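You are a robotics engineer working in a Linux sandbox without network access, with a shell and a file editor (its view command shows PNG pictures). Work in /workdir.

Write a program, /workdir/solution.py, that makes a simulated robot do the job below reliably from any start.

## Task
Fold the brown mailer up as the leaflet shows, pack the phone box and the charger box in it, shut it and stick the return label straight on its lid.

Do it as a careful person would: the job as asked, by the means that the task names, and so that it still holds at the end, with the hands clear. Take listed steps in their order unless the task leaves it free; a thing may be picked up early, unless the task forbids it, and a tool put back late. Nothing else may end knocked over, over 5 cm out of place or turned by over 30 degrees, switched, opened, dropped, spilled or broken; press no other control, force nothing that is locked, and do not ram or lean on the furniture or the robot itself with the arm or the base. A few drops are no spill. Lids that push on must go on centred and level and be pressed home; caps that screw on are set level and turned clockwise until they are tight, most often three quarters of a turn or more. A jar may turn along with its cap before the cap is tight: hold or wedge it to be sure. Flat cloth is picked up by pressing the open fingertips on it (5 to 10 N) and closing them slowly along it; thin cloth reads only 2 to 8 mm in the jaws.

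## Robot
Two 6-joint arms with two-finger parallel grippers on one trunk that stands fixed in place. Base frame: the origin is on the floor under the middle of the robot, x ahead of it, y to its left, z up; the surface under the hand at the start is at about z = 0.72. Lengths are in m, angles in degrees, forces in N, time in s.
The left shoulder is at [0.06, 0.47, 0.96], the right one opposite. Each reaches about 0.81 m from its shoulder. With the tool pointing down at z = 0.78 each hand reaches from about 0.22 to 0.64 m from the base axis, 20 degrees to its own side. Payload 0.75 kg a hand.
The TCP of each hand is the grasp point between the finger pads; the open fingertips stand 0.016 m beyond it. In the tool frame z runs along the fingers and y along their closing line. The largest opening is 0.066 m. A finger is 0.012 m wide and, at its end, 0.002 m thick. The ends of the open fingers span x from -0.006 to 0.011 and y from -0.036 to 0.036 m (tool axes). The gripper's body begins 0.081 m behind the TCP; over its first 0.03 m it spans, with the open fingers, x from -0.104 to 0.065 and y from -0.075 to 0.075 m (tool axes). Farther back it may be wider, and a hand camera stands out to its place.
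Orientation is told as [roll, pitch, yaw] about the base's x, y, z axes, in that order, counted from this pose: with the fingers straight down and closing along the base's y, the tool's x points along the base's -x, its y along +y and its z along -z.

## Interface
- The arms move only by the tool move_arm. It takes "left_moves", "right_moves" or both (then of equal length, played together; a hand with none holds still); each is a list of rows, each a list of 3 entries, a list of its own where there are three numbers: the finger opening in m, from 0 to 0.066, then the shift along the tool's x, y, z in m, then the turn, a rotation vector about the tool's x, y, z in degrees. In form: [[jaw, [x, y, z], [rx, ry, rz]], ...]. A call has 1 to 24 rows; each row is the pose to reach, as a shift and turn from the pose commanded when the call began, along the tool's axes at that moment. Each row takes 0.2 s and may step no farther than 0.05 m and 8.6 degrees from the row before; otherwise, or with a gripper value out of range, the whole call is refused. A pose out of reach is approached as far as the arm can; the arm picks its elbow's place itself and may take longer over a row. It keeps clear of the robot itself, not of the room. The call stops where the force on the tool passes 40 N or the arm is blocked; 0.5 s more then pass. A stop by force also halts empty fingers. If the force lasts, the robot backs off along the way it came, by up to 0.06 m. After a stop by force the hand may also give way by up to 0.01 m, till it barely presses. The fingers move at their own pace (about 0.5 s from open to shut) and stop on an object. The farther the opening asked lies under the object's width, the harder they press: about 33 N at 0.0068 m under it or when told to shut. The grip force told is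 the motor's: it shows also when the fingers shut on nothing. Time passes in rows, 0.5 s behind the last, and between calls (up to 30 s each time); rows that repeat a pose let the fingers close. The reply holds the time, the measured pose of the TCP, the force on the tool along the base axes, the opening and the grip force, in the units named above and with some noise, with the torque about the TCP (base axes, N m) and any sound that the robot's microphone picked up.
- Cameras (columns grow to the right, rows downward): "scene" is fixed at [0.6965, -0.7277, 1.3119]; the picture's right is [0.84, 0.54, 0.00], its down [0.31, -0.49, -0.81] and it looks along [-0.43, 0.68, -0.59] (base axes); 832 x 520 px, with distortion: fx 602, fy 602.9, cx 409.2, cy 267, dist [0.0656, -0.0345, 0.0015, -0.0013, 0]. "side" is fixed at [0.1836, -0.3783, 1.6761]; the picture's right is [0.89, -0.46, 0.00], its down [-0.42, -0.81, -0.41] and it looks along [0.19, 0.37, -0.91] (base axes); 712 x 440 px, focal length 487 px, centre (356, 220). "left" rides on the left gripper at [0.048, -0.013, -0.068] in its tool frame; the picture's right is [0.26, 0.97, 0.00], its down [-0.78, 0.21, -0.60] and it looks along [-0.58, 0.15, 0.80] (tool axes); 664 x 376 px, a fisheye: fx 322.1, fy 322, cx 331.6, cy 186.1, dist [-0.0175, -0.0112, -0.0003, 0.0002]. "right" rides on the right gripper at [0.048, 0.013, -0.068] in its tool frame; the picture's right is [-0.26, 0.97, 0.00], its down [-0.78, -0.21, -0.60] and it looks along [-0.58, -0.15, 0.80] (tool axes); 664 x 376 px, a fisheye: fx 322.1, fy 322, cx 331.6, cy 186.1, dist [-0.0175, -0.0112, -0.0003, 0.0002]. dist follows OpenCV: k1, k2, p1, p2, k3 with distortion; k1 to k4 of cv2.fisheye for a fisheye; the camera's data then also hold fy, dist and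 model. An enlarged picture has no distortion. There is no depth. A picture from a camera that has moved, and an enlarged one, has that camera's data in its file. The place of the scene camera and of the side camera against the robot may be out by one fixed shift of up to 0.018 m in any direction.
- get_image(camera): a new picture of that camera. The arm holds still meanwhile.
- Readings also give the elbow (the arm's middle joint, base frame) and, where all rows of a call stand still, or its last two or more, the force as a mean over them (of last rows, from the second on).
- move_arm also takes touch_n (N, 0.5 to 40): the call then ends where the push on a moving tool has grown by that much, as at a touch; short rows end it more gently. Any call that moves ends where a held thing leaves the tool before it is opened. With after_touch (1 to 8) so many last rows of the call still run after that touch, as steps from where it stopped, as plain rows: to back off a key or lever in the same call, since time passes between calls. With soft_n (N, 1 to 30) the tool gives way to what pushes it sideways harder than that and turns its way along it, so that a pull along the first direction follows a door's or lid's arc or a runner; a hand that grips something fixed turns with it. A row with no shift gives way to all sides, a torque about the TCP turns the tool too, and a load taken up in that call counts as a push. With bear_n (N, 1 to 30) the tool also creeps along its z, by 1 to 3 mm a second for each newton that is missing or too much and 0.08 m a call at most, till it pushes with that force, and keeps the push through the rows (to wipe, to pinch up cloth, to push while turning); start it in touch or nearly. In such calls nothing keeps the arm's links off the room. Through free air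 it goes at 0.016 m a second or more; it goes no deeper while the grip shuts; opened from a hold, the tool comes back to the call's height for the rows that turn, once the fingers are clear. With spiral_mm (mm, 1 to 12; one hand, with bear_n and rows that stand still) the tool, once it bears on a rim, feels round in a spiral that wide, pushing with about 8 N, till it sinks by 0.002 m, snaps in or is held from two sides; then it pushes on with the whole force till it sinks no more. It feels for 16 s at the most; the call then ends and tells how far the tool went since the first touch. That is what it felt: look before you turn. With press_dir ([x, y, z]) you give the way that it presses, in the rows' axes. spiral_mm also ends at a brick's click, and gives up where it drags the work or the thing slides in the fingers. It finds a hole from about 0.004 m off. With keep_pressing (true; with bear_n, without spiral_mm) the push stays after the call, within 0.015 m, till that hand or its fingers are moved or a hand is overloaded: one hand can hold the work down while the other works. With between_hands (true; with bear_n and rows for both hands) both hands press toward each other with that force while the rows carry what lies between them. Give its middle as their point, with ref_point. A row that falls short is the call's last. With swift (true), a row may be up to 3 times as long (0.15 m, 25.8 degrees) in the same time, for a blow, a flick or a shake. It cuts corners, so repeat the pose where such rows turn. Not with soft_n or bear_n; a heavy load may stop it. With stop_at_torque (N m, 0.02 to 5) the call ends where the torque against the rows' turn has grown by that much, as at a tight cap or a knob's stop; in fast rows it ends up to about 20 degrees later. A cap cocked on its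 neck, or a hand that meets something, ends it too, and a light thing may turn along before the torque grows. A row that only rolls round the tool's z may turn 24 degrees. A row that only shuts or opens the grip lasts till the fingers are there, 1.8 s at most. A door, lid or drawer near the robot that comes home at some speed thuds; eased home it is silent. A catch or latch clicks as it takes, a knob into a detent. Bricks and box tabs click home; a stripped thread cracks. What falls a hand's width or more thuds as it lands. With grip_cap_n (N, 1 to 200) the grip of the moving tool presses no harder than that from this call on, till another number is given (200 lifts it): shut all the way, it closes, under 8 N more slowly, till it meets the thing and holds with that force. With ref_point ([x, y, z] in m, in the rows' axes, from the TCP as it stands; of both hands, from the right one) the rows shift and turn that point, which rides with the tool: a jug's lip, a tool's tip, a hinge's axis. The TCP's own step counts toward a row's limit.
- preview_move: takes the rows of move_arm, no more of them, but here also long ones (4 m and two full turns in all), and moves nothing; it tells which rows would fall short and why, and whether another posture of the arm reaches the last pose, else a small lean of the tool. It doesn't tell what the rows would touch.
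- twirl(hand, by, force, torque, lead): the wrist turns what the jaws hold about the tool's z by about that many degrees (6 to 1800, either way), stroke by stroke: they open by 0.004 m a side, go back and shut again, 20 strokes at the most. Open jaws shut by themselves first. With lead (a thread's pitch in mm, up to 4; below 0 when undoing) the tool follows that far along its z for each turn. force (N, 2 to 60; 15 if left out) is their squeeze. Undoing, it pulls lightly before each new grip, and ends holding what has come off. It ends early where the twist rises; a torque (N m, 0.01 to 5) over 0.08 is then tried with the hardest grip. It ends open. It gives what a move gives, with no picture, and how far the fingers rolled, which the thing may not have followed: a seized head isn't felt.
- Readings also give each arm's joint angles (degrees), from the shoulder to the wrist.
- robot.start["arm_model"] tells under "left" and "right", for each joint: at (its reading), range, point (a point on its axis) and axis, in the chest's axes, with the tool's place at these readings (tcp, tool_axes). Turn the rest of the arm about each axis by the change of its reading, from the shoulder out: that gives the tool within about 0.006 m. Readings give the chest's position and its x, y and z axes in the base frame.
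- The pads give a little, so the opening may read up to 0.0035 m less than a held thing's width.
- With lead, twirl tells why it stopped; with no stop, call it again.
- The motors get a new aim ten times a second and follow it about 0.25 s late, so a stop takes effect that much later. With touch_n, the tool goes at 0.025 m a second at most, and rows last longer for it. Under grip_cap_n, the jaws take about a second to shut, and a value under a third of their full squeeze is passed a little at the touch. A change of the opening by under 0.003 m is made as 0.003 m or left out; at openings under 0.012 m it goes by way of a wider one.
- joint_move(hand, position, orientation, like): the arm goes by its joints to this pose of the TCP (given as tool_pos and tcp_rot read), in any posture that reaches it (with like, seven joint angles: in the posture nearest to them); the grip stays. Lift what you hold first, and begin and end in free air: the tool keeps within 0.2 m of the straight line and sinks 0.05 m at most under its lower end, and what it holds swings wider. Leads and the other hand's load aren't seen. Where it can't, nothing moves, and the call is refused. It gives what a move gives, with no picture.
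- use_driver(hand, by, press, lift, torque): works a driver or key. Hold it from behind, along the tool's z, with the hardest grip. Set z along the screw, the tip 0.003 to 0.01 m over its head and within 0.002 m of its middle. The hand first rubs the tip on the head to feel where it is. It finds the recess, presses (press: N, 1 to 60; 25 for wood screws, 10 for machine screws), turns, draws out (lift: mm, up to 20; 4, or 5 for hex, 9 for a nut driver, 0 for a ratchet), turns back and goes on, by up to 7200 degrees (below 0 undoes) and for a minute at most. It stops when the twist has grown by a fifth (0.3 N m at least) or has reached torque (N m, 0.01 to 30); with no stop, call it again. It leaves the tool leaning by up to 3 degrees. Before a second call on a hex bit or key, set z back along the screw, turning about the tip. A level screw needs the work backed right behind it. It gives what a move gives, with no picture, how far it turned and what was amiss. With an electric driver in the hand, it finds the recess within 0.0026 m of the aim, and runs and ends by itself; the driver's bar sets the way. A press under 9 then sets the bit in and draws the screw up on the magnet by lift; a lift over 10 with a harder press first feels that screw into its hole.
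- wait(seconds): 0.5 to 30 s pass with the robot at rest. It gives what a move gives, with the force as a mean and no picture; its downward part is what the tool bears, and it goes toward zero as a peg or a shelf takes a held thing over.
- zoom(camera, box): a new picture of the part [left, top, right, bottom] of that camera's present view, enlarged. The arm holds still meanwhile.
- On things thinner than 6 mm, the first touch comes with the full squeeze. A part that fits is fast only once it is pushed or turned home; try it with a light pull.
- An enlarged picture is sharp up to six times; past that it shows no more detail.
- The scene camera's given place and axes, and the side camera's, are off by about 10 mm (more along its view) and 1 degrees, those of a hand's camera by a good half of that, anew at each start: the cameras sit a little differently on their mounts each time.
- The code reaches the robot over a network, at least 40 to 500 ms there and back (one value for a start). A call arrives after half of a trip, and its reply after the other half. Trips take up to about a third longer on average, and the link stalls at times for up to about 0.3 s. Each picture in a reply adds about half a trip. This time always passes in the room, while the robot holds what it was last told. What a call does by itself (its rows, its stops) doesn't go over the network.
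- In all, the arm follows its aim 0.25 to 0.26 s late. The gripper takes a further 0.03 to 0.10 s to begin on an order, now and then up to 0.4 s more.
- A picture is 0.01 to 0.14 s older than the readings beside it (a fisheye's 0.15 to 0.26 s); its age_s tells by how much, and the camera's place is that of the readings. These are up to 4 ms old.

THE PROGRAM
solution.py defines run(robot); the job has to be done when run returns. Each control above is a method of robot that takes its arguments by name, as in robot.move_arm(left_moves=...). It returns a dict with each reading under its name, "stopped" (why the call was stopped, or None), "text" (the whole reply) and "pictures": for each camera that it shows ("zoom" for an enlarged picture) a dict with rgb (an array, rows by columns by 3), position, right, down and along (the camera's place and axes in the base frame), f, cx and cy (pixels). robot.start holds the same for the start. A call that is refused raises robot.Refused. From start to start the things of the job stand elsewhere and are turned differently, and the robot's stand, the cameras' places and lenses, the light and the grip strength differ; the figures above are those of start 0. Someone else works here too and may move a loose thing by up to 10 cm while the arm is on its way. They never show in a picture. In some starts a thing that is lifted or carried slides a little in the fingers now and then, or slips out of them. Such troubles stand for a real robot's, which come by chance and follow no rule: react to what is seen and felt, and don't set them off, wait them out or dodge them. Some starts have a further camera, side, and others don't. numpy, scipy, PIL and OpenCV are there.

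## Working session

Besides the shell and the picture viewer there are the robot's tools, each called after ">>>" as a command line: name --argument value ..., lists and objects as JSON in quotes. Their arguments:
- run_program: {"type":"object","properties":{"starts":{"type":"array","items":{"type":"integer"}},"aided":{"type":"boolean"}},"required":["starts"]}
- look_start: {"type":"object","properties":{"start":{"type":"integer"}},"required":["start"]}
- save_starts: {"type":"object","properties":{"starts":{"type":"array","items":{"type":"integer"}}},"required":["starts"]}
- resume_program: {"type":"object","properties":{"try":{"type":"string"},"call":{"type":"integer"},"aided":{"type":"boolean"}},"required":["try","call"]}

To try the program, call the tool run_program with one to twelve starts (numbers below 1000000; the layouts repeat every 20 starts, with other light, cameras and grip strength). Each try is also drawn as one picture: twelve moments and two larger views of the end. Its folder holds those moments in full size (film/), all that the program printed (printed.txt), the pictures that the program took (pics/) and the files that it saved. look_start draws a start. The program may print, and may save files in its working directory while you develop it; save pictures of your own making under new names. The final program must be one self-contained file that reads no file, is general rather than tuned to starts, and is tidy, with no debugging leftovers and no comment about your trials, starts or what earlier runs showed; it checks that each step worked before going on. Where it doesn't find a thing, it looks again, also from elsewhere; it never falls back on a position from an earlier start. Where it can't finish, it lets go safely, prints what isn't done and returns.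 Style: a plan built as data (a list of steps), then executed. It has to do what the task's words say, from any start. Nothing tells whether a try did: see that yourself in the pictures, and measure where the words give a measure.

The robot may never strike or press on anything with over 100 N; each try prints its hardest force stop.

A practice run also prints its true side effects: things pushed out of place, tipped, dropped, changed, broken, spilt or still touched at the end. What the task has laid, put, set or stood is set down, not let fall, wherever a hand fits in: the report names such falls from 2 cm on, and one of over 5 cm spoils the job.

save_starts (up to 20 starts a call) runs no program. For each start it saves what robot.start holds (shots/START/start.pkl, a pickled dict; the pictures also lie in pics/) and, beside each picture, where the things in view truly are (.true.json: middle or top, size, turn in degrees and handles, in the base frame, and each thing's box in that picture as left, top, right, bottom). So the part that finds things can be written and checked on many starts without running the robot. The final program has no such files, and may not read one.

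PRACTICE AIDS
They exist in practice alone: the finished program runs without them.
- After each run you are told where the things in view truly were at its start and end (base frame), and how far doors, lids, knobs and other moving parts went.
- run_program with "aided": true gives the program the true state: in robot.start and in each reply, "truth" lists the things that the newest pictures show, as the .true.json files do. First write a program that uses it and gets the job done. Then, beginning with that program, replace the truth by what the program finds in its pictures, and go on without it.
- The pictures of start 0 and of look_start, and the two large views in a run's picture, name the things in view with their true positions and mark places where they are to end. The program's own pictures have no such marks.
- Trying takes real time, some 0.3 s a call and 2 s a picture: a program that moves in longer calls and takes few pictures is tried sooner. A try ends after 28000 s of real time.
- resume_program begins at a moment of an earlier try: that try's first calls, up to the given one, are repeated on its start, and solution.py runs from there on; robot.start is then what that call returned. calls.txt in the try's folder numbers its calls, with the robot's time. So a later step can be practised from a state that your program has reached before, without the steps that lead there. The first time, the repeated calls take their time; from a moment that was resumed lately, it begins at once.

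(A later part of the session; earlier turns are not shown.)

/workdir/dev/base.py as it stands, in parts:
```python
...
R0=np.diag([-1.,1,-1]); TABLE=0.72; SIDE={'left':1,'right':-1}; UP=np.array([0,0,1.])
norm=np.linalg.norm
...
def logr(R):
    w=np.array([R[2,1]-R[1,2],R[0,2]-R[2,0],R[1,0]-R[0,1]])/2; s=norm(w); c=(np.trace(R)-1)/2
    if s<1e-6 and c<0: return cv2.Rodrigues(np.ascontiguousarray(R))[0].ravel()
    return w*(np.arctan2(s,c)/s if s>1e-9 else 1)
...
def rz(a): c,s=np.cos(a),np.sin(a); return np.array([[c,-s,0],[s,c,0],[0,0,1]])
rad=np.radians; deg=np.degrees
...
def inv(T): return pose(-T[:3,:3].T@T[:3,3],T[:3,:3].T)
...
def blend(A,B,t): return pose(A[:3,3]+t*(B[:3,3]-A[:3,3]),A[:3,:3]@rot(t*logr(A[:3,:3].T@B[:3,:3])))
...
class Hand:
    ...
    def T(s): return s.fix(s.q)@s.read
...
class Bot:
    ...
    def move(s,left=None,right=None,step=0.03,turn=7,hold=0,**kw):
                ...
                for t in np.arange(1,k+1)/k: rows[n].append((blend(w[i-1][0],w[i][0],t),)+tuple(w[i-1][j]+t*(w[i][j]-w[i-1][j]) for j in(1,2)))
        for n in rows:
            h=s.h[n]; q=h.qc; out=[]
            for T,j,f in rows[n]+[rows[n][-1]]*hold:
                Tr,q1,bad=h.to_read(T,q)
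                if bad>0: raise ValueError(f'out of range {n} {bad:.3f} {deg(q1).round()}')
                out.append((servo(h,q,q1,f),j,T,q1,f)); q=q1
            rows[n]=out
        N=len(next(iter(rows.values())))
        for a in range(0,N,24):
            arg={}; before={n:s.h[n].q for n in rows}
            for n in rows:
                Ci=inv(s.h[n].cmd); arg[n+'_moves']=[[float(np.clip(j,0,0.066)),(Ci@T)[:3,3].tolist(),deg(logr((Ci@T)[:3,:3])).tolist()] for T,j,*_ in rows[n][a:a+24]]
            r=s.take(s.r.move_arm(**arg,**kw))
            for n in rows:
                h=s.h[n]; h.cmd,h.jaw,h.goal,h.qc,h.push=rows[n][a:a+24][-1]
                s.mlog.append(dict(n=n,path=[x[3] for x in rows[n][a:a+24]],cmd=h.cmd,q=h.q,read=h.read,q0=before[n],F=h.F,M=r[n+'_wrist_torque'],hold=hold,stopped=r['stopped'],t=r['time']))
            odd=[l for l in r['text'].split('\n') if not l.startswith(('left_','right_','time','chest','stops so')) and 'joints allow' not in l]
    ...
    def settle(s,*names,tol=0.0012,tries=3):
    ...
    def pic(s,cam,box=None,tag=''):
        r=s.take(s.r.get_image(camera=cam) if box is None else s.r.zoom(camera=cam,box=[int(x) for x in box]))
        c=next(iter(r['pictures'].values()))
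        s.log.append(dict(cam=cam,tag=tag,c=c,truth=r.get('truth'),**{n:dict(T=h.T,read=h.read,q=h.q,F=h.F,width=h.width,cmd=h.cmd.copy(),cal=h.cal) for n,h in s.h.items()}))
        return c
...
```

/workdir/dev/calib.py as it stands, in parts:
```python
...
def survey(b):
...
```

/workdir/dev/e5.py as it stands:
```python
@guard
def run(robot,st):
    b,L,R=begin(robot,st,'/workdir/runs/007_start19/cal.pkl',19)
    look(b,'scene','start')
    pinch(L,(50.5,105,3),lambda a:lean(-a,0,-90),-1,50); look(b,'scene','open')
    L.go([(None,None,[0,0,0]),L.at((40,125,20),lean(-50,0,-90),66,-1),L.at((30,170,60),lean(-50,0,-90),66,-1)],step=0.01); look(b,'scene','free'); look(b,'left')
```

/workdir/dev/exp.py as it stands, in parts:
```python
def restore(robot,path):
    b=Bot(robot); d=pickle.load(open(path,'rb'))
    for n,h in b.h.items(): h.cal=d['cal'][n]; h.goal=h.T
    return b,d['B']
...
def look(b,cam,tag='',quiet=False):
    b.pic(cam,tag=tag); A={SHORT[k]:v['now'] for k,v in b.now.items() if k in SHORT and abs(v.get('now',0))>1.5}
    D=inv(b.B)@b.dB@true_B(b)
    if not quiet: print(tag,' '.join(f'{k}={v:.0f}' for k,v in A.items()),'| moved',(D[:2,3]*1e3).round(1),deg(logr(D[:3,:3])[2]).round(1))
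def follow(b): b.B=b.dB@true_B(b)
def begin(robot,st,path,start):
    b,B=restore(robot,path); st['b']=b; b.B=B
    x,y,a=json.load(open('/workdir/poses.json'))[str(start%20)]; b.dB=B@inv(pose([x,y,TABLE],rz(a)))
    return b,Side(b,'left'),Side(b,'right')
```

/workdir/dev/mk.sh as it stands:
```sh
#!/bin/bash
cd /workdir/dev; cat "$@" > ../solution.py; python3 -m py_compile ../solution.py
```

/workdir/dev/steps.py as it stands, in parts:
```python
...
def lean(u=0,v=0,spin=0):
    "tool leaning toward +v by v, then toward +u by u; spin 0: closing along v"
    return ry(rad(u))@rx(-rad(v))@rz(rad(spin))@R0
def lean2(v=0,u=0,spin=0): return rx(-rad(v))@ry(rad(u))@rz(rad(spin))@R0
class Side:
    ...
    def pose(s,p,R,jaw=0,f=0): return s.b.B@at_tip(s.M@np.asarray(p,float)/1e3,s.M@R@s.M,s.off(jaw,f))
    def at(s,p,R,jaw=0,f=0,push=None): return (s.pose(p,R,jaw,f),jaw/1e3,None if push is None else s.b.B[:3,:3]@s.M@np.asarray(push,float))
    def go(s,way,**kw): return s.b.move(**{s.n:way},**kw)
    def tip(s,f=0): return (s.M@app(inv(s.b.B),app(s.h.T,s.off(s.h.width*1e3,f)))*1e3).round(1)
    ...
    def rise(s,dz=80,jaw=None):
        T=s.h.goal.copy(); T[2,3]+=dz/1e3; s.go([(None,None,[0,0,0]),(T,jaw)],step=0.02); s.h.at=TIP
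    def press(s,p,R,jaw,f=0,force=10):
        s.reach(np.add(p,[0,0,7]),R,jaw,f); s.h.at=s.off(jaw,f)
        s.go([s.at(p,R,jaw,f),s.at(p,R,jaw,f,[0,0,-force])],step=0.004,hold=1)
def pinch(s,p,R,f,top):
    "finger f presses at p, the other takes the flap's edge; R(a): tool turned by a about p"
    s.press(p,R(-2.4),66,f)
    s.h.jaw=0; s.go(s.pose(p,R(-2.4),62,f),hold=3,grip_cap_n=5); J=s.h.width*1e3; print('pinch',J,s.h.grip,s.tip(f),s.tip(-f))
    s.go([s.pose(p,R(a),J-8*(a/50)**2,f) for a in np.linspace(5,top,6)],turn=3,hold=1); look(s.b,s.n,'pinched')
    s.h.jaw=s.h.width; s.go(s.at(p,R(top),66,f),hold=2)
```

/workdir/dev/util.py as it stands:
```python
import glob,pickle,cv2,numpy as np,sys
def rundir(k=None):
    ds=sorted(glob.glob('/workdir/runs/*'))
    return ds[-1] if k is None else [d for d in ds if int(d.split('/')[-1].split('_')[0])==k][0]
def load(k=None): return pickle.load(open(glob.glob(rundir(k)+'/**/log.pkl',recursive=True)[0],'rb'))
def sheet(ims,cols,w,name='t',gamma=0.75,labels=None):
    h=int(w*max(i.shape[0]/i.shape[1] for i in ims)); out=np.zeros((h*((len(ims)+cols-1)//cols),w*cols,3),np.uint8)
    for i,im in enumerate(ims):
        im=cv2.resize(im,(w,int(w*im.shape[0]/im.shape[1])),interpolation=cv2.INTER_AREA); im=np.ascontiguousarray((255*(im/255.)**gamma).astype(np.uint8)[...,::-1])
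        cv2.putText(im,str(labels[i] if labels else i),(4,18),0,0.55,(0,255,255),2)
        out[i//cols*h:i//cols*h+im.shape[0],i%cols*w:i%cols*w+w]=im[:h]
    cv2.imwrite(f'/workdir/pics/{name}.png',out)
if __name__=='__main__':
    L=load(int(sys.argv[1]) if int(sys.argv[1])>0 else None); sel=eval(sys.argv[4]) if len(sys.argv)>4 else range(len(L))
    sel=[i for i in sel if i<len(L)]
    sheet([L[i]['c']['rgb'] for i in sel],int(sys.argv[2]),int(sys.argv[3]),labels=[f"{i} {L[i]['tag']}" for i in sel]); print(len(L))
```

>>> resume_program --try "007_start19" --call 32 --aided true

```text
start 19: the program ran to its end; ended at 79 s after 15 calls; force stops 0; side effects: pa box left side is still touched; picture: runs/020_start19/film.png
truly, at the start (base frame, m): brown mailer middle [0.336, -0.048, 0.721], turned -86.0 degrees; phone box middle [0.507, 0.196, 0.729], turned 116.0 degrees; brown mailer inside top [0.34, -0.048, 0.723], turned -86.0 degrees; charger box middle [0.275, 0.219, 0.729], turned -125.0 degrees; return label middle [0.404, -0.301, 0.795], turned -118.0 degrees; brown mailer right outer wall middle [0.345, -0.176, 0.721], turned to -0.0 degrees (shut 90.0, open 0.0); brown mailer right front ear middle [0.26, -0.173, 0.721], turned to -0.0 degrees (shut 90.0, open 0.0); brown mailer right wall top middle [0.347, -0.209, 0.721], turned to 0.0 degrees (shut 90.0, open 0.0); brown mailer front wall middle [0.251, -0.054, 0.721], turned to 0.0 degrees (shut 90.0, open 0.0); brown mailer right back ear middle [0.429, -0.162, 0.721], turned to 0.0 degrees (shut 90.0, open 0.0); brown mailer back wall middle [0.422, -0.043, 0.721], turned to -0.0 degrees (shut 90.0, open 0.0); brown mailer left wall top middle [0.326, 0.112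, 0.721], turned to 0.0 degrees (shut 90.0, open 0.0); brown mailer left outer wall middle [0.328, 0.08, 0.721], turned to -0.0 degrees (shut 90.0, open 0.0); brown mailer left inner wall middle [0.324, 0.145, 0.721], turned to 0.0 degrees (shut 90.0, open 0.0); brown mailer right inner wall middle [0.349, -0.241, 0.721], turned to 0.0 degrees (shut 90.0, open 0.0); brown mailer left back ear middle [0.413, 0.077, 0.721], turned to 0.0 degrees (shut 90.0, open 0.0)
truly, at the end (base frame, m): brown mailer middle [0.302, 0.014, 0.78], turned -91.0 degrees; phone box middle [0.507, 0.196, 0.729], turned 116.0 degrees; brown mailer inside top [0.306, 0.014, 0.781], turned -91.0 degrees; charger box middle [0.274, 0.223, 0.729], turned -127.0 degrees; return label middle [0.404, -0.301, 0.795], turned -118.0 degrees; brown mailer left back ear middle [0.387, 0.133, 0.775], turned to 1.2 degrees (shut 90.0, open 0.0); brown mailer left outer wall middle [0.304, 0.142, 0.788], turned to -7.0 degrees (shut 90.0, open 0.0); brown mailer left wall top middle [0.304, 0.174, 0.787], turned to 0.5 degrees (shut 90.0, open 0.0); brown mailer left inner wall middle [0.304, 0.207, 0.787], turned to 0.3 degrees (shut 90.0, open 0.0); brown mailer back wall middle [0.386, 0.014, 0.763], turned to 0.0 degrees (shut 90.0, open 0.0); brown mailer left lid wing middle [0.472, 0.122, 0.757], turned to 0.0 degrees (shut 90.0, open 0.0); brown mailer left front ear middle [0.221, 0.134, 0.807], turned to 0.1 degrees (shut 90.0, open 0.0); brown mailer lid middle [0.469, 0.014, 0.748], turned to 0.4 degrees (shut 90.0, open 0.0); brown mailer front wall middle [0.217, 0.014, 0.796], turned to -0.0 degrees (shut 90.0, open 0.0); brown mailer tuck flap middle [0.548, 0.013, 0.733], turned to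 0.0 degrees (shut 90.0, open 0.0); brown mailer right back ear middle [0.382, -0.105, 0.753], turned to 0.0 degrees (shut 90.0, open 0.0)
truly, parts that move: brown mailer right outer wall turns from 90 (shut) to 0 (open) degrees: -0 at the start, -0 to -0 on the way, -0 at the end; brown mailer right front ear turns from 90 (shut) to 0 (open) degrees: -0 at the start, -0 to -0 on the way, -0 at the end; brown mailer right wall top turns from 90 (shut) to 0 (open) degrees: 0 at the start, 0 to 0 on the way, 0 at the end; brown mailer front wall turns from 90 (shut) to 0 (open) degrees: 0 at the start, 0 to 0 on the way, -0 at the end; brown mailer right back ear turns from 90 (shut) to 0 (open) degrees: 0 at the start, 0 to 0 on the way, 0 at the end; brown mailer back wall turns from 90 (shut) to 0 (open) degrees: -0 at the start, -0 to 0.3 on the way, 0 at the end; brown mailer left wall top turns from 90 (shut) to 0 (open) degrees: 0 at the start, 0 to 0.5 on the way, 0.5 at the end; brown mailer left outer wall turns from 90 (shut) to 0 (open) degrees: -0 at the start, -7 to -0 on the way, -7 at the end
start  | moved [ 0.4 -0.3] -0.0
pinch 62.199999999999996 7.2 [ 50.2 105.2   1.7] [114.3 104.7  -0.1]
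pinched  | moved [2.2 3.3] -0.2
open  | moved [1.1 3.2] -0.2
free outerL=-7 | moved [-29.9  64.1] -4.7
 outerL=-7 | moved [-29.9  64.1] -4.7
```

```bash
cd /workdir/dev; python3 util.py 20 3 640
```

```text
5
```

View /workdir/pics/t.png

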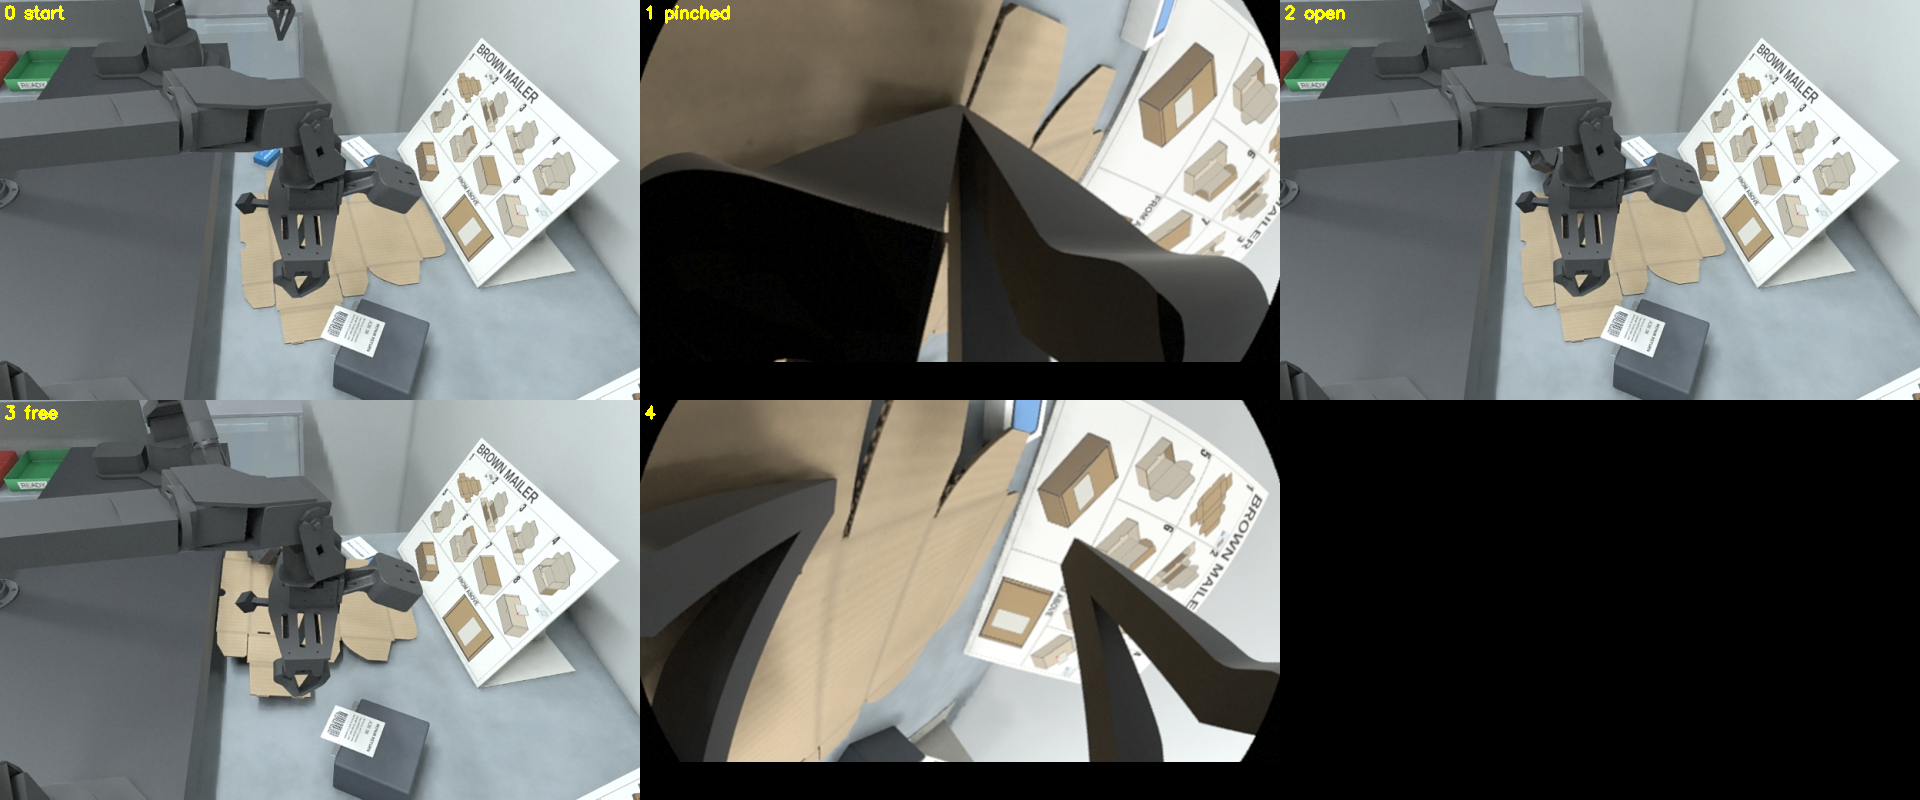

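```bash
cd /workdir/dev; python3 - <<'E'
s=open('steps.py').read()
s=s[:s.index('def pinch')]+'''def pinch(s,p,R,f,span,top):
    "finger f presses at p, the other takes the flap's edge; R(a): tool turned by a about p"
    s.press(p,R(-2.4),66,f)
    s.h.jaw=(span-3)/1e3; s.go(s.pose(p,R(-2.4),span,f),hold=3,grip_cap_n=200); J=s.h.width*1e3; print('pinch',J,s.h.grip,s.tip(f),s.tip(-f))
    for a in(6,15,30,top):
        w=J-6*(a/50)**2; s.h.jaw=(w-4)/1e3; s.go([s.pose(p,R(a),w,f)],turn=3,hold=0,grip_cap_n=6); look(s.b,s.n,f'{a} {s.h.width} {s.h.grip} {s.tip(f)}')
    s.h.jaw=s.h.width; s.go(s.at(p,R(top),66,f),hold=2)
'''
open('steps.py','w').write(s)
E
sed -i 's/-90),-1,50)/-90),-1,61,50)/' e5.py
./mk.sh base.py model.py calib.py exp.py steps.py e5.py
```

```text
(no output)
```

>>> resume_program --try "007_start19" --call 32 --aided true

```text
start 19: the program ran to its end; ended at 83 s after 21 calls; force stops 0; side effects: pa box left side is still touched; picture: runs/021_start19/film.png
truly, at the start (base frame, m): brown mailer middle [0.336, -0.048, 0.721], turned -86.0 degrees; phone box middle [0.507, 0.196, 0.729], turned 116.0 degrees; brown mailer inside top [0.34, -0.048, 0.723], turned -86.0 degrees; charger box middle [0.275, 0.219, 0.729], turned -125.0 degrees; return label middle [0.404, -0.301, 0.795], turned -118.0 degrees; brown mailer right outer wall middle [0.345, -0.176, 0.721], turned to -0.0 degrees (shut 90.0, open 0.0); brown mailer right front ear middle [0.26, -0.173, 0.721], turned to -0.0 degrees (shut 90.0, open 0.0); brown mailer right wall top middle [0.347, -0.209, 0.721], turned to 0.0 degrees (shut 90.0, open 0.0); brown mailer front wall middle [0.251, -0.054, 0.721], turned to 0.0 degrees (shut 90.0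, open 0.0); brown mailer right back ear middle [0.429, -0.162, 0.721], turned to 0.0 degrees (shut 90.0, open 0.0); brown mailer back wall middle [0.422, -0.043, 0.721], turned to -0.0 degrees (shut 90.0, open 0.0); brown mailer left wall top middle [0.326, 0.112, 0.721], turned to 0.0 degrees (shut 90.0, open 0.0); brown mailer left outer wall middle [0.328, 0.08, 0.721], turned to -0.0 degrees (shut 90.0, open 0.0); brown mailer left inner wall middle [0.324, 0.145, 0.721], turned to 0.0 degrees (shut 90.0, open 0.0); brown mailer right inner wall middle [0.349, -0.241, 0.721], turned to 0.0 degrees (shut 90.0, open 0.0); brown mailer left back ear middle [0.413, 0.077, 0.721], turned to 0.0 degrees (shut 90.0, open 0.0)
truly, at the end (base frame, m): brown mailer middle [0.303, 0.021, 0.778], turned -89.0 degrees; phone box middle [0.503, 0.216, 0.729], turned 113.0 degrees; brown mailer inside top [0.307, 0.021, 0.779], turned -89.0 degrees; charger box middle [0.273, 0.227, 0.729], turned -129.0 degrees; return label middle [0.404, -0.301, 0.795], turned -118.0 degrees; brown mailer left back ear middle [0.384, 0.144, 0.774], turned to 1.0 degrees (shut 90.0, open 0.0); brown mailer left outer wall middle [0.3, 0.149, 0.787], turned to -6.1 degrees (shut 90.0, open 0.0); brown mailer left wall top middle [0.299, 0.182, 0.787], turned to 0.3 degrees (shut 90.0, open 0.0); brown mailer left inner wall middle [0.298, 0.214, 0.787], turned to 0.2 degrees (shut 90.0, open 0.0); brown mailer back wall middle [0.388, 0.025, 0.762], turned to 0.2 degrees (shut 90.0, open 0.0); brown mailer left lid wing middle [0.469, 0.136, 0.757], turned to -0.8 degrees (shut 90.0, open 0.0); brown mailer left front ear middle [0.218, 0.138, 0.805], turned to 0.0 degrees (shut 90.0,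 open 0.0); brown mailer lid middle [0.471, 0.028, 0.747], turned to 0.4 degrees (shut 90.0, open 0.0); brown mailer front wall middle [0.219, 0.018, 0.794], turned to 0.0 degrees (shut 90.0, open 0.0); brown mailer tuck flap middle [0.55, 0.03, 0.733], turned to 0.0 degrees (shut 90.0, open 0.0); brown mailer right back ear middle [0.388, -0.095, 0.751], turned to 0.0 degrees (shut 90.0, open 0.0)
truly, parts that move: brown mailer right outer wall turns from 90 (shut) to 0 (open) degrees: -0 at the start, -0 to -0 on the way, -0 at the end; brown mailer right front ear turns from 90 (shut) to 0 (open) degrees: -0 at the start, -0 to -0 on the way, -0 at the end; brown mailer right wall top turns from 90 (shut) to 0 (open) degrees: 0 at the start, 0 to 0 on the way, 0 at the end; brown mailer front wall turns from 90 (shut) to 0 (open) degrees: 0 at the start, 0 to 0 on the way, 0 at the end; brown mailer right back ear turns from 90 (shut) to 0 (open) degrees: 0 at the start, 0 to 0 on the way, 0 at the end; brown mailer back wall turns from 90 (shut) to 0 (open) degrees: -0 at the start, -0 to 0.5 on the way, 0.2 at the end; brown mailer left wall top turns from 90 (shut) to 0 (open) degrees: 0 at the start, 0 to 0.7 on the way, 0.3 at the end; brown mailer left outer wall turns from 90 (shut) to 0 (open) degrees: -0 at the start, -6.1 to -0 on the way, -6.1 at the end
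start  | moved [ 0.4 -0.3] -0.0
pinch 59.2 3.7 [ 54.  106.5   1.8] [115.2 106.5   0.1]
6 0.0542 0.1 [ 54.5 108.    1.8]  | moved [0.8 0.4] 0.1
15 0.0539 0.0 [ 53.6 108.6   1.9]  | moved [0.6 0.5] 0.4
30 0.0535 0.2 [ 50.8 109.8   2.1]  | moved [-0.6  1.1] 1.1
50 0.0483 0.0 [ 50.2 110.5   2.3]  | moved [-2.5  2. ] 0.6
open  | moved [-3.2  2.4] 0.5
free outerL=-6 | moved [-28.4  71. ] -2.7
 outerL=-6 | moved [-28.4  71. ] -2.7
```

```bash
cd /workdir/dev; python3 - <<'E'
s=open('steps.py').read()
s=s[:s.index('def pinch')]+'''def pinch(s,p,R,f,span,top):
    "finger f presses at p, the other takes the flap's edge; R(a): tool turned by a about p"
    s.press(p,R(-1.6),66,f,force=9); print('land',s.tip(f),s.tip(-f))
    s.h.jaw=(span-5)/1e3; s.go(s.pose(p,R(-1.6),span,f),hold=3,grip_cap_n=5); print('pinch',s.h.width,s.h.grip,s.tip(f),s.tip(-f))
    for a in(-0.5,0.5,2):
        s.go(s.pose(p,R(a),span,f),turn=0.2); print(a,s.h.width,s.h.grip,s.tip(f),s.tip(-f))
    J=s.h.width*1e3
    for a in(6,15,30,top):
        w=J-6*(a/50)**2; s.h.jaw=(w-4)/1e3; s.go([s.pose(p,R(a),w,f)],turn=2,hold=0); look(s.b,s.n,f'{a} {s.h.width} {s.h.grip} {s.tip(f)}')
    s.go(s.at(np.add(p,[0,0,2]),R(top),w,f,[0,0,0])[::2]+(None,) if 0 else (s.pose(np.add(p,[0,0,2]),R(top),w,f),None,[0,0,0]),hold=1)
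    s.h.jaw=s.h.width; s.go(s.at(np.add(p,[0,0,6]),R(top),66,f),step=0.003,hold=2)
'''
open('steps.py','w').write(s)
E
sed -i 's/-90),-1,61,50)/-90),-1,61,45)/; s/lean(-50,0/lean(-45,0/g' e5.py
./mk.sh base.py model.py calib.py exp.py steps.py e5.py
```

```text
(no output)
```

>>> resume_program --try "007_start19" --call 32 --aided true

```text
start 19: the program ran to its end; ended at 92 s after 25 calls; force stops 0; side effects: none; picture: runs/022_start19/film.png
truly, at the start (base frame, m): brown mailer middle [0.336, -0.048, 0.721], turned -86.0 degrees; phone box middle [0.507, 0.196, 0.729], turned 116.0 degrees; brown mailer inside top [0.34, -0.048, 0.723], turned -86.0 degrees; charger box middle [0.275, 0.219, 0.729], turned -125.0 degrees; return label middle [0.404, -0.301, 0.795], turned -118.0 degrees; brown mailer right outer wall middle [0.345, -0.176, 0.721], turned to -0.0 degrees (shut 90.0, open 0.0); brown mailer right front ear middle [0.26, -0.173, 0.721], turned to -0.0 degrees (shut 90.0, open 0.0); brown mailer right wall top middle [0.347, -0.209, 0.721], turned to 0.0 degrees (shut 90.0, open 0.0); brown mailer front wall middle [0.251, -0.054, 0.721], turned to 0.0 degrees (shut 90.0, open 0.0); brown mailer right back ear middle [0.429, -0.162, 0.721], turned to 0.0 degrees (shut 90.0, open 0.0); brown mailer back wall middle [0.422, -0.043, 0.721], turned to -0.0 degrees (shut 90.0, open 0.0); brown mailer left wall top middle [0.326, 0.112, 0.721], turned to 0.0 degrees (shut 90.0, open 0.0); brown mailer left outer wall middle [0.328, 0.08, 0.721], turned to -0.0 degrees (shut 90.0, open 0.0); brown mailer left inner wall middle [0.324, 0.145, 0.721], turned to 0.0 degrees (shut 90.0, open 0.0); brown mailer right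 inner wall middle [0.349, -0.241, 0.721], turned to 0.0 degrees (shut 90.0, open 0.0); brown mailer left back ear middle [0.413, 0.077, 0.721], turned to 0.0 degrees (shut 90.0, open 0.0)
truly, at the end (base frame, m): brown mailer middle [0.335, -0.046, 0.722], turned -86.0 degrees; phone box middle [0.507, 0.196, 0.729], turned 116.0 degrees; brown mailer inside top [0.339, -0.046, 0.723], turned -86.0 degrees; charger box middle [0.275, 0.219, 0.729], turned -125.0 degrees; return label middle [0.404, -0.301, 0.795], turned -118.0 degrees; brown mailer left wall top middle [0.323, 0.114, 0.722], turned to 0.0 degrees (shut 90.0, open 0.0); brown mailer left inner wall middle [0.32, 0.146, 0.722], turned to -0.0 degrees (shut 90.0, open 0.0); brown mailer left outer wall middle [0.325, 0.081, 0.722], turned to 0.1 degrees (shut 90.0, open 0.0); brown mailer left back ear middle [0.41, 0.08, 0.722], turned to 0.0 degrees (shut 90.0, open 0.0); brown mailer left lid wing middle [0.497, 0.075, 0.722], turned to 0.0 degrees (shut 90.0, open 0.0); brown mailer left front ear middle [0.241, 0.067, 0.722], turned to 0.1 degrees (shut 90.0, open 0.0); brown mailer back wall middle [0.421, -0.04, 0.721], turned to 0.0 degrees (shut 90.0, open 0.0); brown mailer lid middle [0.505, -0.033, 0.722], turned to 0.0 degrees (shut 90.0, open 0.0); brown mailer front wall middle [0.25, -0.053, 0.722], turned to 0.0 degrees (shut 90.0, open 0.0); label feeder middle [0.442, -0.321, 0.757], turned -118.0 degrees; brown mailer tuck flap middle [0.586, -0.027, 0.722], turned to -0.0 degrees (shut 90.0, open 0.0)
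truly, parts that move: brown mailer right outer wall turns from 90 (shut) to 0 (open) degrees: -0 at the start, -0 to -0 on the way, -0 at the end; brown mailer right front ear turns from 90 (shut) to 0 (open) degrees: -0 at the start, -0 to -0 on the way, -0 at the end; brown mailer right wall top turns from 90 (shut) to 0 (open) degrees: 0 at the start, 0 to 0 on the way, 0 at the end; brown mailer front wall turns from 90 (shut) to 0 (open) degrees: 0 at the start, 0 to 0 on the way, 0 at the end; brown mailer right back ear turns from 90 (shut) to 0 (open) degrees: 0 at the start, 0 to 0 on the way, 0 at the end; brown mailer back wall turns from 90 (shut) to 0 (open) degrees: -0 at the start, -0 to 0.2 on the way, 0 at the end; brown mailer left wall top turns from 90 (shut) to 0 (open) degrees: 0 at the start, 0 to 0 on the way, 0 at the end; brown mailer left outer wall turns from 90 (shut) to 0 (open) degrees: -0 at the start, -0 to 0.1 on the way, 0.1 at the end
start  | moved [ 0.4 -0.3] -0.0
land [ 51.7 105.5   1.5] [119.6 105.    0. ]
pinch 0.0592 4.6 [ 52.8 105.4   1.7] [114.  105.    0.8]
-0.5 0.0591 4.0 [ 52.8 105.4   1.8] [113.9 105.2   1.7]
0.5 0.0554 0.1 [ 53.6 105.5   1.8] [111.  105.1   2.7]
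2 0.0553 0.1 [ 53.5 105.7   1.8] [110.7 105.3   3.7]
6 0.0519 0.1 [ 52.8 107.5   1.7]  | moved [0.3 1.2] 0.1
15 0.0517 0.0 [ 52.6 107.8   2. ]  | moved [0.2 1.4] 0.3
30 0.0477 0.1 [ 52.7 108.4   2.3]  | moved [0.2 1.5] 0.3
45 0.0468 0.2 [ 51.9 108.6   2.6]  | moved [0.  1.6] 0.4
open  | moved [-0.8  1.8] 0.7
free  | moved [-0.9  1.9] 0.7
  | moved [-0.9  1.9] 0.7
```

```bash
cd /workdir/dev; cat > e5.py <<'E'
def trial(s,p,R,f,span,a0,force,cap,names):
    b=s.b
    def rep(t): b.pic(s.n,tag=t); print(t,s.h.width,s.h.grip,s.tip(f)[[0,2]],s.tip(-f)[[0,2]],[b.truth[n]['now'] for n in names])
    s.press(p,R(a0),66,f,force=force)
    s.h.jaw=(span-6)/1e3; s.go(s.pose(np.add(p,[-1.5,0,0]),R(a0),span,f),hold=3,grip_cap_n=cap); rep('shut')
    for a in(-1.5,0.5,3,10):
        s.go(s.pose(np.add(p,[-1.5,0,0]),R(a),span,f),turn=0.6); rep(str(a))
        if s.h.grip<1.5: break
    ok=s.h.grip>1.5
    if not ok: s.rise(30,0.066); look(b,s.n); follow(b)
    return ok
@guard
def run(robot,st):
    b,L,R=begin(robot,st,'/workdir/runs/007_start19/cal.pkl',19)
    N=['back wall','left back ear','lid']
    if trial(L,(50.5,105,3),lambda a:lean(-a,0,-90),-1,61,-2.8,14,9,N): return
    if trial(L,(50.5,110,3),lambda a:lean(-a,0,-90),-1,61,-2.8,14,9,N): return
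    if trial(L,(50,117,3),lambda a:lean(-a,0,-90),-1,60,-2.8,14,9,N): return
E
./mk.sh base.py model.py calib.py exp.py steps.py e5.py
```

```text
(no output)
```

>>> resume_program --try "007_start19" --call 32 --aided true

```text
start 19: the program ran to its end; ended at 124 s after 51 calls; force stops 0; side effects: none; picture: runs/023_start19/film.png
truly, at the start (base frame, m): brown mailer middle [0.336, -0.048, 0.721], turned -86.0 degrees; phone box middle [0.507, 0.196, 0.729], turned 116.0 degrees; brown mailer inside top [0.34, -0.048, 0.723], turned -86.0 degrees; charger box middle [0.275, 0.219, 0.729], turned -125.0 degrees; return label middle [0.404, -0.301, 0.795], turned -118.0 degrees; brown mailer right outer wall middle [0.345, -0.176, 0.721], turned to -0.0 degrees (shut 90.0, open 0.0); brown mailer right front ear middle [0.26, -0.173, 0.721], turned to -0.0 degrees (shut 90.0, open 0.0); brown mailer right wall top middle [0.347, -0.209, 0.721], turned to 0.0 degrees (shut 90.0, open 0.0); brown mailer front wall middle [0.251, -0.054, 0.721], turned to 0.0 degrees (shut 90.0, open 0.0); brown mailer right back ear middle [0.429, -0.162, 0.721], turned to 0.0 degrees (shut 90.0, open 0.0); brown mailer back wall middle [0.422, -0.043, 0.721], turned to -0.0 degrees (shut 90.0, open 0.0); brown mailer left wall top middle [0.326, 0.112, 0.721], turned to 0.0 degrees (shut 90.0, open 0.0); brown mailer left outer wall middle [0.328, 0.08, 0.721], turned to -0.0 degrees (shut 90.0, open 0.0); brown mailer left inner wall middle [0.324, 0.145, 0.721], turned to 0.0 degrees (shut 90.0, open 0.0); brown mailer right inner wall middle [0.349, -0.241, 0.721], turned to 0.0 degrees (shut 90.0, open 0.0); brown mailer left back ear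 middle [0.413, 0.077, 0.721], turned to 0.0 degrees (shut 90.0, open 0.0)
truly, at the end (base frame, m): brown mailer middle [0.335, -0.046, 0.722], turned -85.0 degrees; phone box middle [0.507, 0.196, 0.729], turned 116.0 degrees; brown mailer inside top [0.339, -0.045, 0.723], turned -85.0 degrees; charger box middle [0.275, 0.219, 0.729], turned -125.0 degrees; return label middle [0.404, -0.301, 0.795], turned -118.0 degrees; brown mailer left back ear middle [0.409, 0.081, 0.722], turned to 0.1 degrees (shut 90.0, open 0.0); brown mailer left outer wall middle [0.324, 0.082, 0.722], turned to -0.0 degrees (shut 90.0, open 0.0); brown mailer left wall top middle [0.321, 0.115, 0.722], turned to 0.3 degrees (shut 90.0, open 0.0); brown mailer left lid wing middle [0.496, 0.078, 0.722], turned to 0.0 degrees (shut 90.0, open 0.0); brown mailer left inner wall middle [0.318, 0.147, 0.722], turned to -0.0 degrees (shut 90.0, open 0.0); brown mailer back wall middle [0.421, -0.038, 0.722], turned to 0.0 degrees (shut 90.0, open 0.0); brown mailer lid middle [0.505, -0.03, 0.722], turned to -0.0 degrees (shut 90.0, open 0.0); brown mailer left front ear middle [0.24, 0.066, 0.722], turned to 0.0 degrees (shut 90.0, open 0.0); brown mailer front wall middle [0.25, -0.054, 0.722], turned to 0.0 degrees (shut 90.0, open 0.0); brown mailer tuck flap middle [0.586, -0.023, 0.722], turned to 0.0 degrees (shut 90.0, open 0.0); brown mailer right back ear middle [0.431, -0.157, 0.722], turned to 0.0 degrees (shut 90.0, open 0.0)
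truly, parts that move: brown mailer right outer wall turns from 90 (shut) to 0 (open) degrees: -0 at the start, -0 to -0 on the way, -0 at the end; brown mailer right front ear turns from 90 (shut) to 0 (open) degrees: -0 at the start, -0 to -0 on the way, -0 at the end; brown mailer right wall top turns from 90 (shut) to 0 (open) degrees: 0 at the start, 0 to 0 on the way, 0 at the end; brown mailer front wall turns from 90 (shut) to 0 (open) degrees: 0 at the start, 0 to 0 on the way, 0 at the end; brown mailer right back ear turns from 90 (shut) to 0 (open) degrees: 0 at the start, 0 to 0 on the way, 0 at the end; brown mailer back wall turns from 90 (shut) to 0 (open) degrees: -0 at the start, -0 to 4.7 on the way, 0 at the end; brown mailer left wall top turns from 90 (shut) to 0 (open) degrees: 0 at the start, 0 to 0.3 on the way, 0.3 at the end; brown mailer left outer wall turns from 90 (shut) to 0 (open) degrees: -0 at the start, -0 to -0 on the way, -0 at the end
shut 0.0603 8.1 [51.5  1.7] [113.8  -0. ] [0.1, 0.3, -0.0]
-1.5 0.0602 7.3 [51.5  1.8] [113.7   0.9] [1.0, 0.5, -0.0]
0.5 0.0601 6.9 [51.6  1.6] [113.7   2.6] [2.7, 1.8, -0.0]
3 0.0601 7.4 [51.7  1.6] [113.7   5. ] [4.7, 2.8, -0.0]
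10 0.0542 0.2 [52.1  1.8] [107.5  11. ] [0.0, 1.1, -0.0]
  | moved [0.  0.4] 0.2
shut 0.0602 6.9 [50.7  1.6] [112.9  -0.3] [0.1, 1.2, -0.0]
-1.5 0.0596 7.2 [51.4  1.7] [113.    1.4] [1.6, 1.6, -0.0]
0.5 0.0596 7.7 [51.   1.7] [112.6   3. ] [3.0, 3.5, -0.0]
3 0.0596 8.0 [51.2  1.5] [112.7   5. ] [4.7, 4.9, -0.0]
10 0.0543 0.0 [51.5  1.9] [107.  11.] [0.1, 0.5, 0.3]
  | moved [-0.   0.9] 0.5
shut 0.0589 6.8 [51.8  1.8] [112.6   0.1] [0.1, 1.1, 0.2]
-1.5 0.0589 7.2 [51.7  1.6] [112.6   1.3] [1.0, 2.3, 0.2]
0.5 0.0588 7.2 [51.7  1.8] [112.5   3.3] [2.5, 3.9, 0.2]
3 0.0587 7.7 [51.8  1.8] [112.4   5.5] [4.1, 5.7, 0.2]
10 0.055 0.1 [51.8  1.8] [108.   11.5] [0.1, 0.1, -0.1]
  | moved [-0.4  1.2] 0.7
```

```bash
cd /workdir/dev; cat >> steps.py <<'E'
def drag(s,goal,spot=(70,40),R=lean2(20,0,-90)):
    b=s.b; p=(*spot,4.5); s.press(p,R,60,0,force=10); B0=b.B; way=[]
    for t in np.linspace(0,1,6)[1:]:
        b.B=blend(B0,goal,t); way.append(s.pose(p,R))
    s.go(way,step=0.01,turn=2.5,hold=2); b.settle(s.n); s.rise(80)
E
cat > e6.py <<'E'
@guard
def run(robot,st):
    b=Bot(robot); st['b']=b; b.B=survey(b); L,R=Side(b,'left'),Side(b,'right')
    x,y,a=json.load(open('/workdir/poses.json'))['16']; b.dB=b.B@inv(pose([x,y,TABLE],rz(a)))
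    drag(L,pose([0.37,0.04,b.B[2,3]])); look(b,'left','dragged'); follow(b); print(b.B[:3,3])
    b.move(left=pose([0.33,0.3,1.0],R0))
    pickle.dump(dict(B=b.B,dB=b.dB,cal={n:h.cal for n,h in b.h.items()}),open('cal.pkl','wb')); robot.wait(seconds=0.5)
E
python3 - <<'E'
s=open('exp.py').read()
s=s[:s.index('def begin')]+'''def begin(robot,st,run):
    import glob; path=glob.glob(f'/workdir/runs/{run:03d}_*/cal.pkl')[0]
    b,b.B=restore(robot,path); st['b']=b; b.dB=pickle.load(open(path,'rb'))['dB']
    return b,Side(b,'left'),Side(b,'right')
def checkpoint(b):
    pickle.dump(dict(B=b.B,dB=b.dB,cal={n:h.cal for n,h in b.h.items()}),open('cal.pkl','wb')); b.r.wait(seconds=0.5)
'''
s=s.replace("b,B=restore","b,B=restore")
s=s.replace("b,b.B=restore(robot,path); st['b']=b;","b,B=restore(robot,path); b.B=B; st['b']=b;")
open('exp.py','w').write(s)
E
./mk.sh base.py model.py calib.py exp.py steps.py e6.py
```

```text
(no output)
```

>>> run_program --starts '[16]' --aided true

```text
start 16: the program ran to its end; ended at 33 s after 19 calls; force stops 0; side effects: none; picture: runs/024_start16/film.png
truly, at the start (base frame, m): brown mailer middle [0.332, 0.109, 0.721], turned -75.0 degrees; phone box middle [0.606, 0.345, 0.729], turned 110.0 degrees; brown mailer inside top [0.336, 0.11, 0.723], turned -75.0 degrees; charger box middle [0.371, 0.387, 0.729], turned 49.0 degrees; return label middle [0.522, -0.174, 0.795], turned -90.0 degrees; brown mailer right outer wall middle [0.364, -0.015, 0.721], turned to -0.0 degrees (shut 90.0, open 0.0); brown mailer right wall top middle [0.373, -0.046, 0.721], turned to 0.0 degrees (shut 90.0, open 0.0); brown mailer right inner wall middle [0.381, -0.078, 0.721], turned to 0.0 degrees (shut 90.0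, open 0.0); brown mailer right front ear middle [0.28, -0.028, 0.721], turned to -0.0 degrees (shut 90.0, open 0.0); brown mailer right back ear middle [0.444, 0.015, 0.721], turned to 0.0 degrees (shut 90.0, open 0.0); brown mailer front wall middle [0.249, 0.088, 0.721], turned to 0.0 degrees (shut 90.0, open 0.0); brown mailer left inner wall middle [0.283, 0.296, 0.721], turned to 0.0 degrees (shut 90.0, open 0.0); brown mailer back wall middle [0.415, 0.131, 0.721], turned to -0.0 degrees (shut 90.0, open 0.0); brown mailer left wall top middle [0.291, 0.265, 0.721], turned to 0.0 degrees (shut 90.0, open 0.0); brown mailer left outer wall middle [0.3, 0.233, 0.721], turned to -0.0 degrees (shut 90.0, open 0.0); brown mailer left back ear middle [0.384, 0.247, 0.721], turned to 0.0 degrees (shut 90.0, open 0.0)
truly, at the end (base frame, m): brown mailer middle [0.332, 0.109, 0.721], turned -75.0 degrees; phone box middle [0.606, 0.345, 0.729], turned 110.0 degrees; brown mailer inside top [0.336, 0.11, 0.723], turned -75.0 degrees; charger box middle [0.371, 0.387, 0.729], turned 49.0 degrees; return label middle [0.522, -0.174, 0.795], turned -90.0 degrees; brown mailer right front ear middle [0.28, -0.028, 0.721], turned to -0.0 degrees (shut 90.0, open 0.0); brown mailer right outer wall middle [0.364, -0.015, 0.721], turned to -0.0 degrees (shut 90.0, open 0.0); brown mailer front wall middle [0.249, 0.088, 0.721], turned to 0.0 degrees (shut 90.0, open 0.0); brown mailer right wall top middle [0.373, -0.046, 0.721], turned to 0.0 degrees (shut 90.0, open 0.0); brown mailer right inner wall middle [0.381, -0.078, 0.721], turned to 0.0 degrees (shut 90.0, open 0.0); brown mailer right back ear middle [0.444, 0.015, 0.721], turned to 0.0 degrees (shut 90.0,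 open 0.0); brown mailer back wall middle [0.415, 0.131, 0.721], turned to -0.0 degrees (shut 90.0, open 0.0); brown mailer left front ear middle [0.22, 0.204, 0.721], turned to -0.0 degrees (shut 90.0, open 0.0); brown mailer left inner wall middle [0.283, 0.296, 0.721], turned to 0.0 degrees (shut 90.0, open 0.0); brown mailer left outer wall middle [0.3, 0.233, 0.721], turned to -0.0 degrees (shut 90.0, open 0.0); brown mailer left wall top middle [0.291, 0.265, 0.721], turned to 0.0 degrees (shut 90.0, open 0.0)
truly, parts that move: brown mailer right outer wall turns from 90 (shut) to 0 (open) degrees: -0 at the start, -0 to -0 on the way, -0 at the end; brown mailer right wall top turns from 90 (shut) to 0 (open) degrees: 0 at the start, 0 to 0 on the way, 0 at the end; brown mailer right inner wall turns from 90 (shut) to 0 (open) degrees: 0 at the start, 0 to 0 on the way, 0 at the end; brown mailer right front ear turns from 90 (shut) to 0 (open) degrees: -0 at the start, -0 to -0 on the way, -0 at the end; brown mailer right back ear turns from 90 (shut) to 0 (open) degrees: 0 at the start, 0 to 0 on the way, 0 at the end; brown mailer front wall turns from 90 (shut) to 0 (open) degrees: 0 at the start, 0 to 0 on the way, 0 at the end; brown mailer left inner wall turns from 90 (shut) to 0 (open) degrees: 0 at the start, 0 to 0 on the way, 0 at the end; brown mailer back wall turns from 90 (shut) to 0 (open) degrees: -0 at the start, -0 to -0 on the way, -0 at the end
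e "solution.py", line 365, in run
    b=Bot(robot); st['b']=b; b.B=survey(b); L,R=Side(b,'left'),Side(b,'right')
                                 ~~~~~~^^^
  File "solution.py", line 278, in survey
    b.move(**{n:T},hold=2,step=0.045,turn=8); s=dict(hand=n,q=h.q,c=b.pic(n,tag='cal'))
    ~~~~~~^^^^^^^^^^^^^^^^^^^^^^^^^^^^^^^^^^
  File "solution.py", line 128, in move
    r=s.take(s.r.move_arm(**arg,**kw))
             ~~~~~~~~~~~~^^^^^^^^^^^^
           ~~~~~~~~~~~~^^
Refused: row 1 steps farther than a row can; nothing moved
```

```bash
cd /workdir/dev; python3 - <<'E'
s=open('base.py').read()
s=s.replace("""        N=len(next(iter(rows.values())))
""","""        i=0
        while i<len(next(iter(rows.values()))):
            prev={n:rows[n][i-1][0] if i else s.h[n].cmd for n in rows}
            if any(norm(prev[n][:3,3]-rows[n][i][0][:3,3])>0.049 or norm(logr(prev[n][:3,:3].T@rows[n][i][0][:3,:3]))>rad(8.4) for n in rows):
                for n in rows: rows[n].insert(i,(blend(prev[n],rows[n][i][0],0.5),)+rows[n][i][1:])
            else: i+=1
        N=i
""")
open('base.py','w').write(s)
E
./mk.sh base.py model.py calib.py exp.py steps.py e6.py
```

```text
(no output)
```

>>> run_program --starts '[16]' --aided true

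```text
start 16: the program ran to its end; ended at 83 s after 42 calls; force stops 1, the hardest at 40 N; side effects: none; picture: runs/025_start16/film.png
truly, at the start (base frame, m): brown mailer middle [0.332, 0.109, 0.721], turned -75.0 degrees; phone box middle [0.606, 0.345, 0.729], turned 110.0 degrees; brown mailer inside top [0.336, 0.11, 0.723], turned -75.0 degrees; charger box middle [0.371, 0.387, 0.729], turned 49.0 degrees; return label middle [0.522, -0.174, 0.795], turned -90.0 degrees; brown mailer right outer wall middle [0.364, -0.015, 0.721], turned to -0.0 degrees (shut 90.0, open 0.0); brown mailer right wall top middle [0.373, -0.046, 0.721], turned to 0.0 degrees (shut 90.0, open 0.0); brown mailer right inner wall middle [0.381, -0.078, 0.721], turned to 0.0 degrees (shut 90.0, open 0.0); brown mailer right front ear middle [0.28, -0.028, 0.721], turned to -0.0 degrees (shut 90.0, open 0.0); brown mailer right back ear middle [0.444, 0.015, 0.721], turned to 0.0 degrees (shut 90.0, open 0.0); brown mailer front wall middle [0.249, 0.088, 0.721], turned to 0.0 degrees (shut 90.0, open 0.0); brown mailer left inner wall middle [0.283, 0.296, 0.721], turned to 0.0 degrees (shut 90.0, open 0.0); brown mailer back wall middle [0.415, 0.131, 0.721], turned to -0.0 degrees (shut 90.0, open 0.0); brown mailer left wall top middle [0.291, 0.265, 0.721], turned to 0.0 degrees (shut 90.0, open 0.0); brown mailer left outer wall middle [0.3, 0.233, 0.721], turned to -0.0 degrees (shut 90.0, open 0.0); brown mailer left back ear middle [0.384, 0.247, 0.721], turned to 0.0 degrees (shut 90.0, open 0.0)
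truly, at the end (base frame, m): brown mailer middle [0.377, 0.044, 0.722], turned -85.0 degrees; phone box middle [0.606, 0.345, 0.729], turned 110.0 degrees; brown mailer inside top [0.381, 0.044, 0.723], turned -85.0 degrees; charger box middle [0.371, 0.387, 0.729], turned 49.0 degrees; return label middle [0.522, -0.174, 0.795], turned -90.0 degrees; blue battery cover middle [0.325, -0.31, 0.724], turned -90.0 degrees; brown mailer left inner wall middle [0.359, 0.236, 0.722], turned to -0.0 degrees (shut 90.0, open 0.0); silver charging socket middle [0.405, -0.305, 0.722], turned -90.0 degrees; brown mailer left wall top middle [0.362, 0.204, 0.722], turned to -0.0 degrees (shut 90.0, open 0.0); red earpiece middle [0.405, -0.355, 0.722], turned -90.0 degrees; brown mailer left outer wall middle [0.365, 0.171, 0.722], turned to 0.0 degrees (shut 90.0, open 0.0); brown mailer right inner wall middle [0.395, -0.149, 0.722], turned to -0.0 degrees (shut 90.0, open 0.0); brown mailer left front ear middle [0.282, 0.155, 0.722], turned to 0.0 degrees (shut 90.0, open 0.0); white display middle [0.475, -0.33, 0.722], turned -90.0 degrees; brown mailer right wall top middle [0.392, -0.116, 0.722], turned to -0.1 degrees (shut 90.0, open 0.0); brown mailer left back ear middle [0.45, 0.171, 0.722], turned to 0.7 degrees (shut 90.0, open 0.0)
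truly, parts that move: brown mailer right outer wall turns from 90 (shut) to 0 (open) degrees: -0 at the start, -0 to 0.4 on the way, 0.4 at the end; brown mailer right wall top turns from 90 (shut) to 0 (open) degrees: 0 at the start, -0.1 to 0 on the way, -0.1 at the end; brown mailer right inner wall turns from 90 (shut) to 0 (open) degrees: 0 at the start, 0 to 0 on the way, -0 at the end; brown mailer right front ear turns from 90 (shut) to 0 (open) degrees: -0 at the start, -0 to -0 on the way, 0 at the end; brown mailer right back ear turns from 90 (shut) to 0 (open) degrees: 0 at the start, 0 to 0.2 on the way, 0.2 at the end; brown mailer front wall turns from 90 (shut) to 0 (open) degrees: 0 at the start, 0 to 0.3 on the way, 0.3 at the end; brown mailer left inner wall turns from 90 (shut) to 0 (open) degrees: 0 at the start, 0 to 0 on the way, -0 at the end; brown mailer back wall turns from 90 (shut) to 0 (open) degrees: -0 at the start, -0 to -0 on the way, 0 at the end
blank [0.3318 0.1114 0.7211] 15.07 resid [0.2 0.4 0.5 0.7 0.3 0.3 0.2 0.3 0.5 1.4 0.6 0.2 0.2 0.4]
  ! 75.2 ['stopped in row 2 (left hand): the force on the tool passed its limit at 40 N (the readings are from after the stop); the commanded pose is now the measured one']
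dragged  | moved [7.4 6.5] 5.8
[0.3774 0.0465 0.7211]
```

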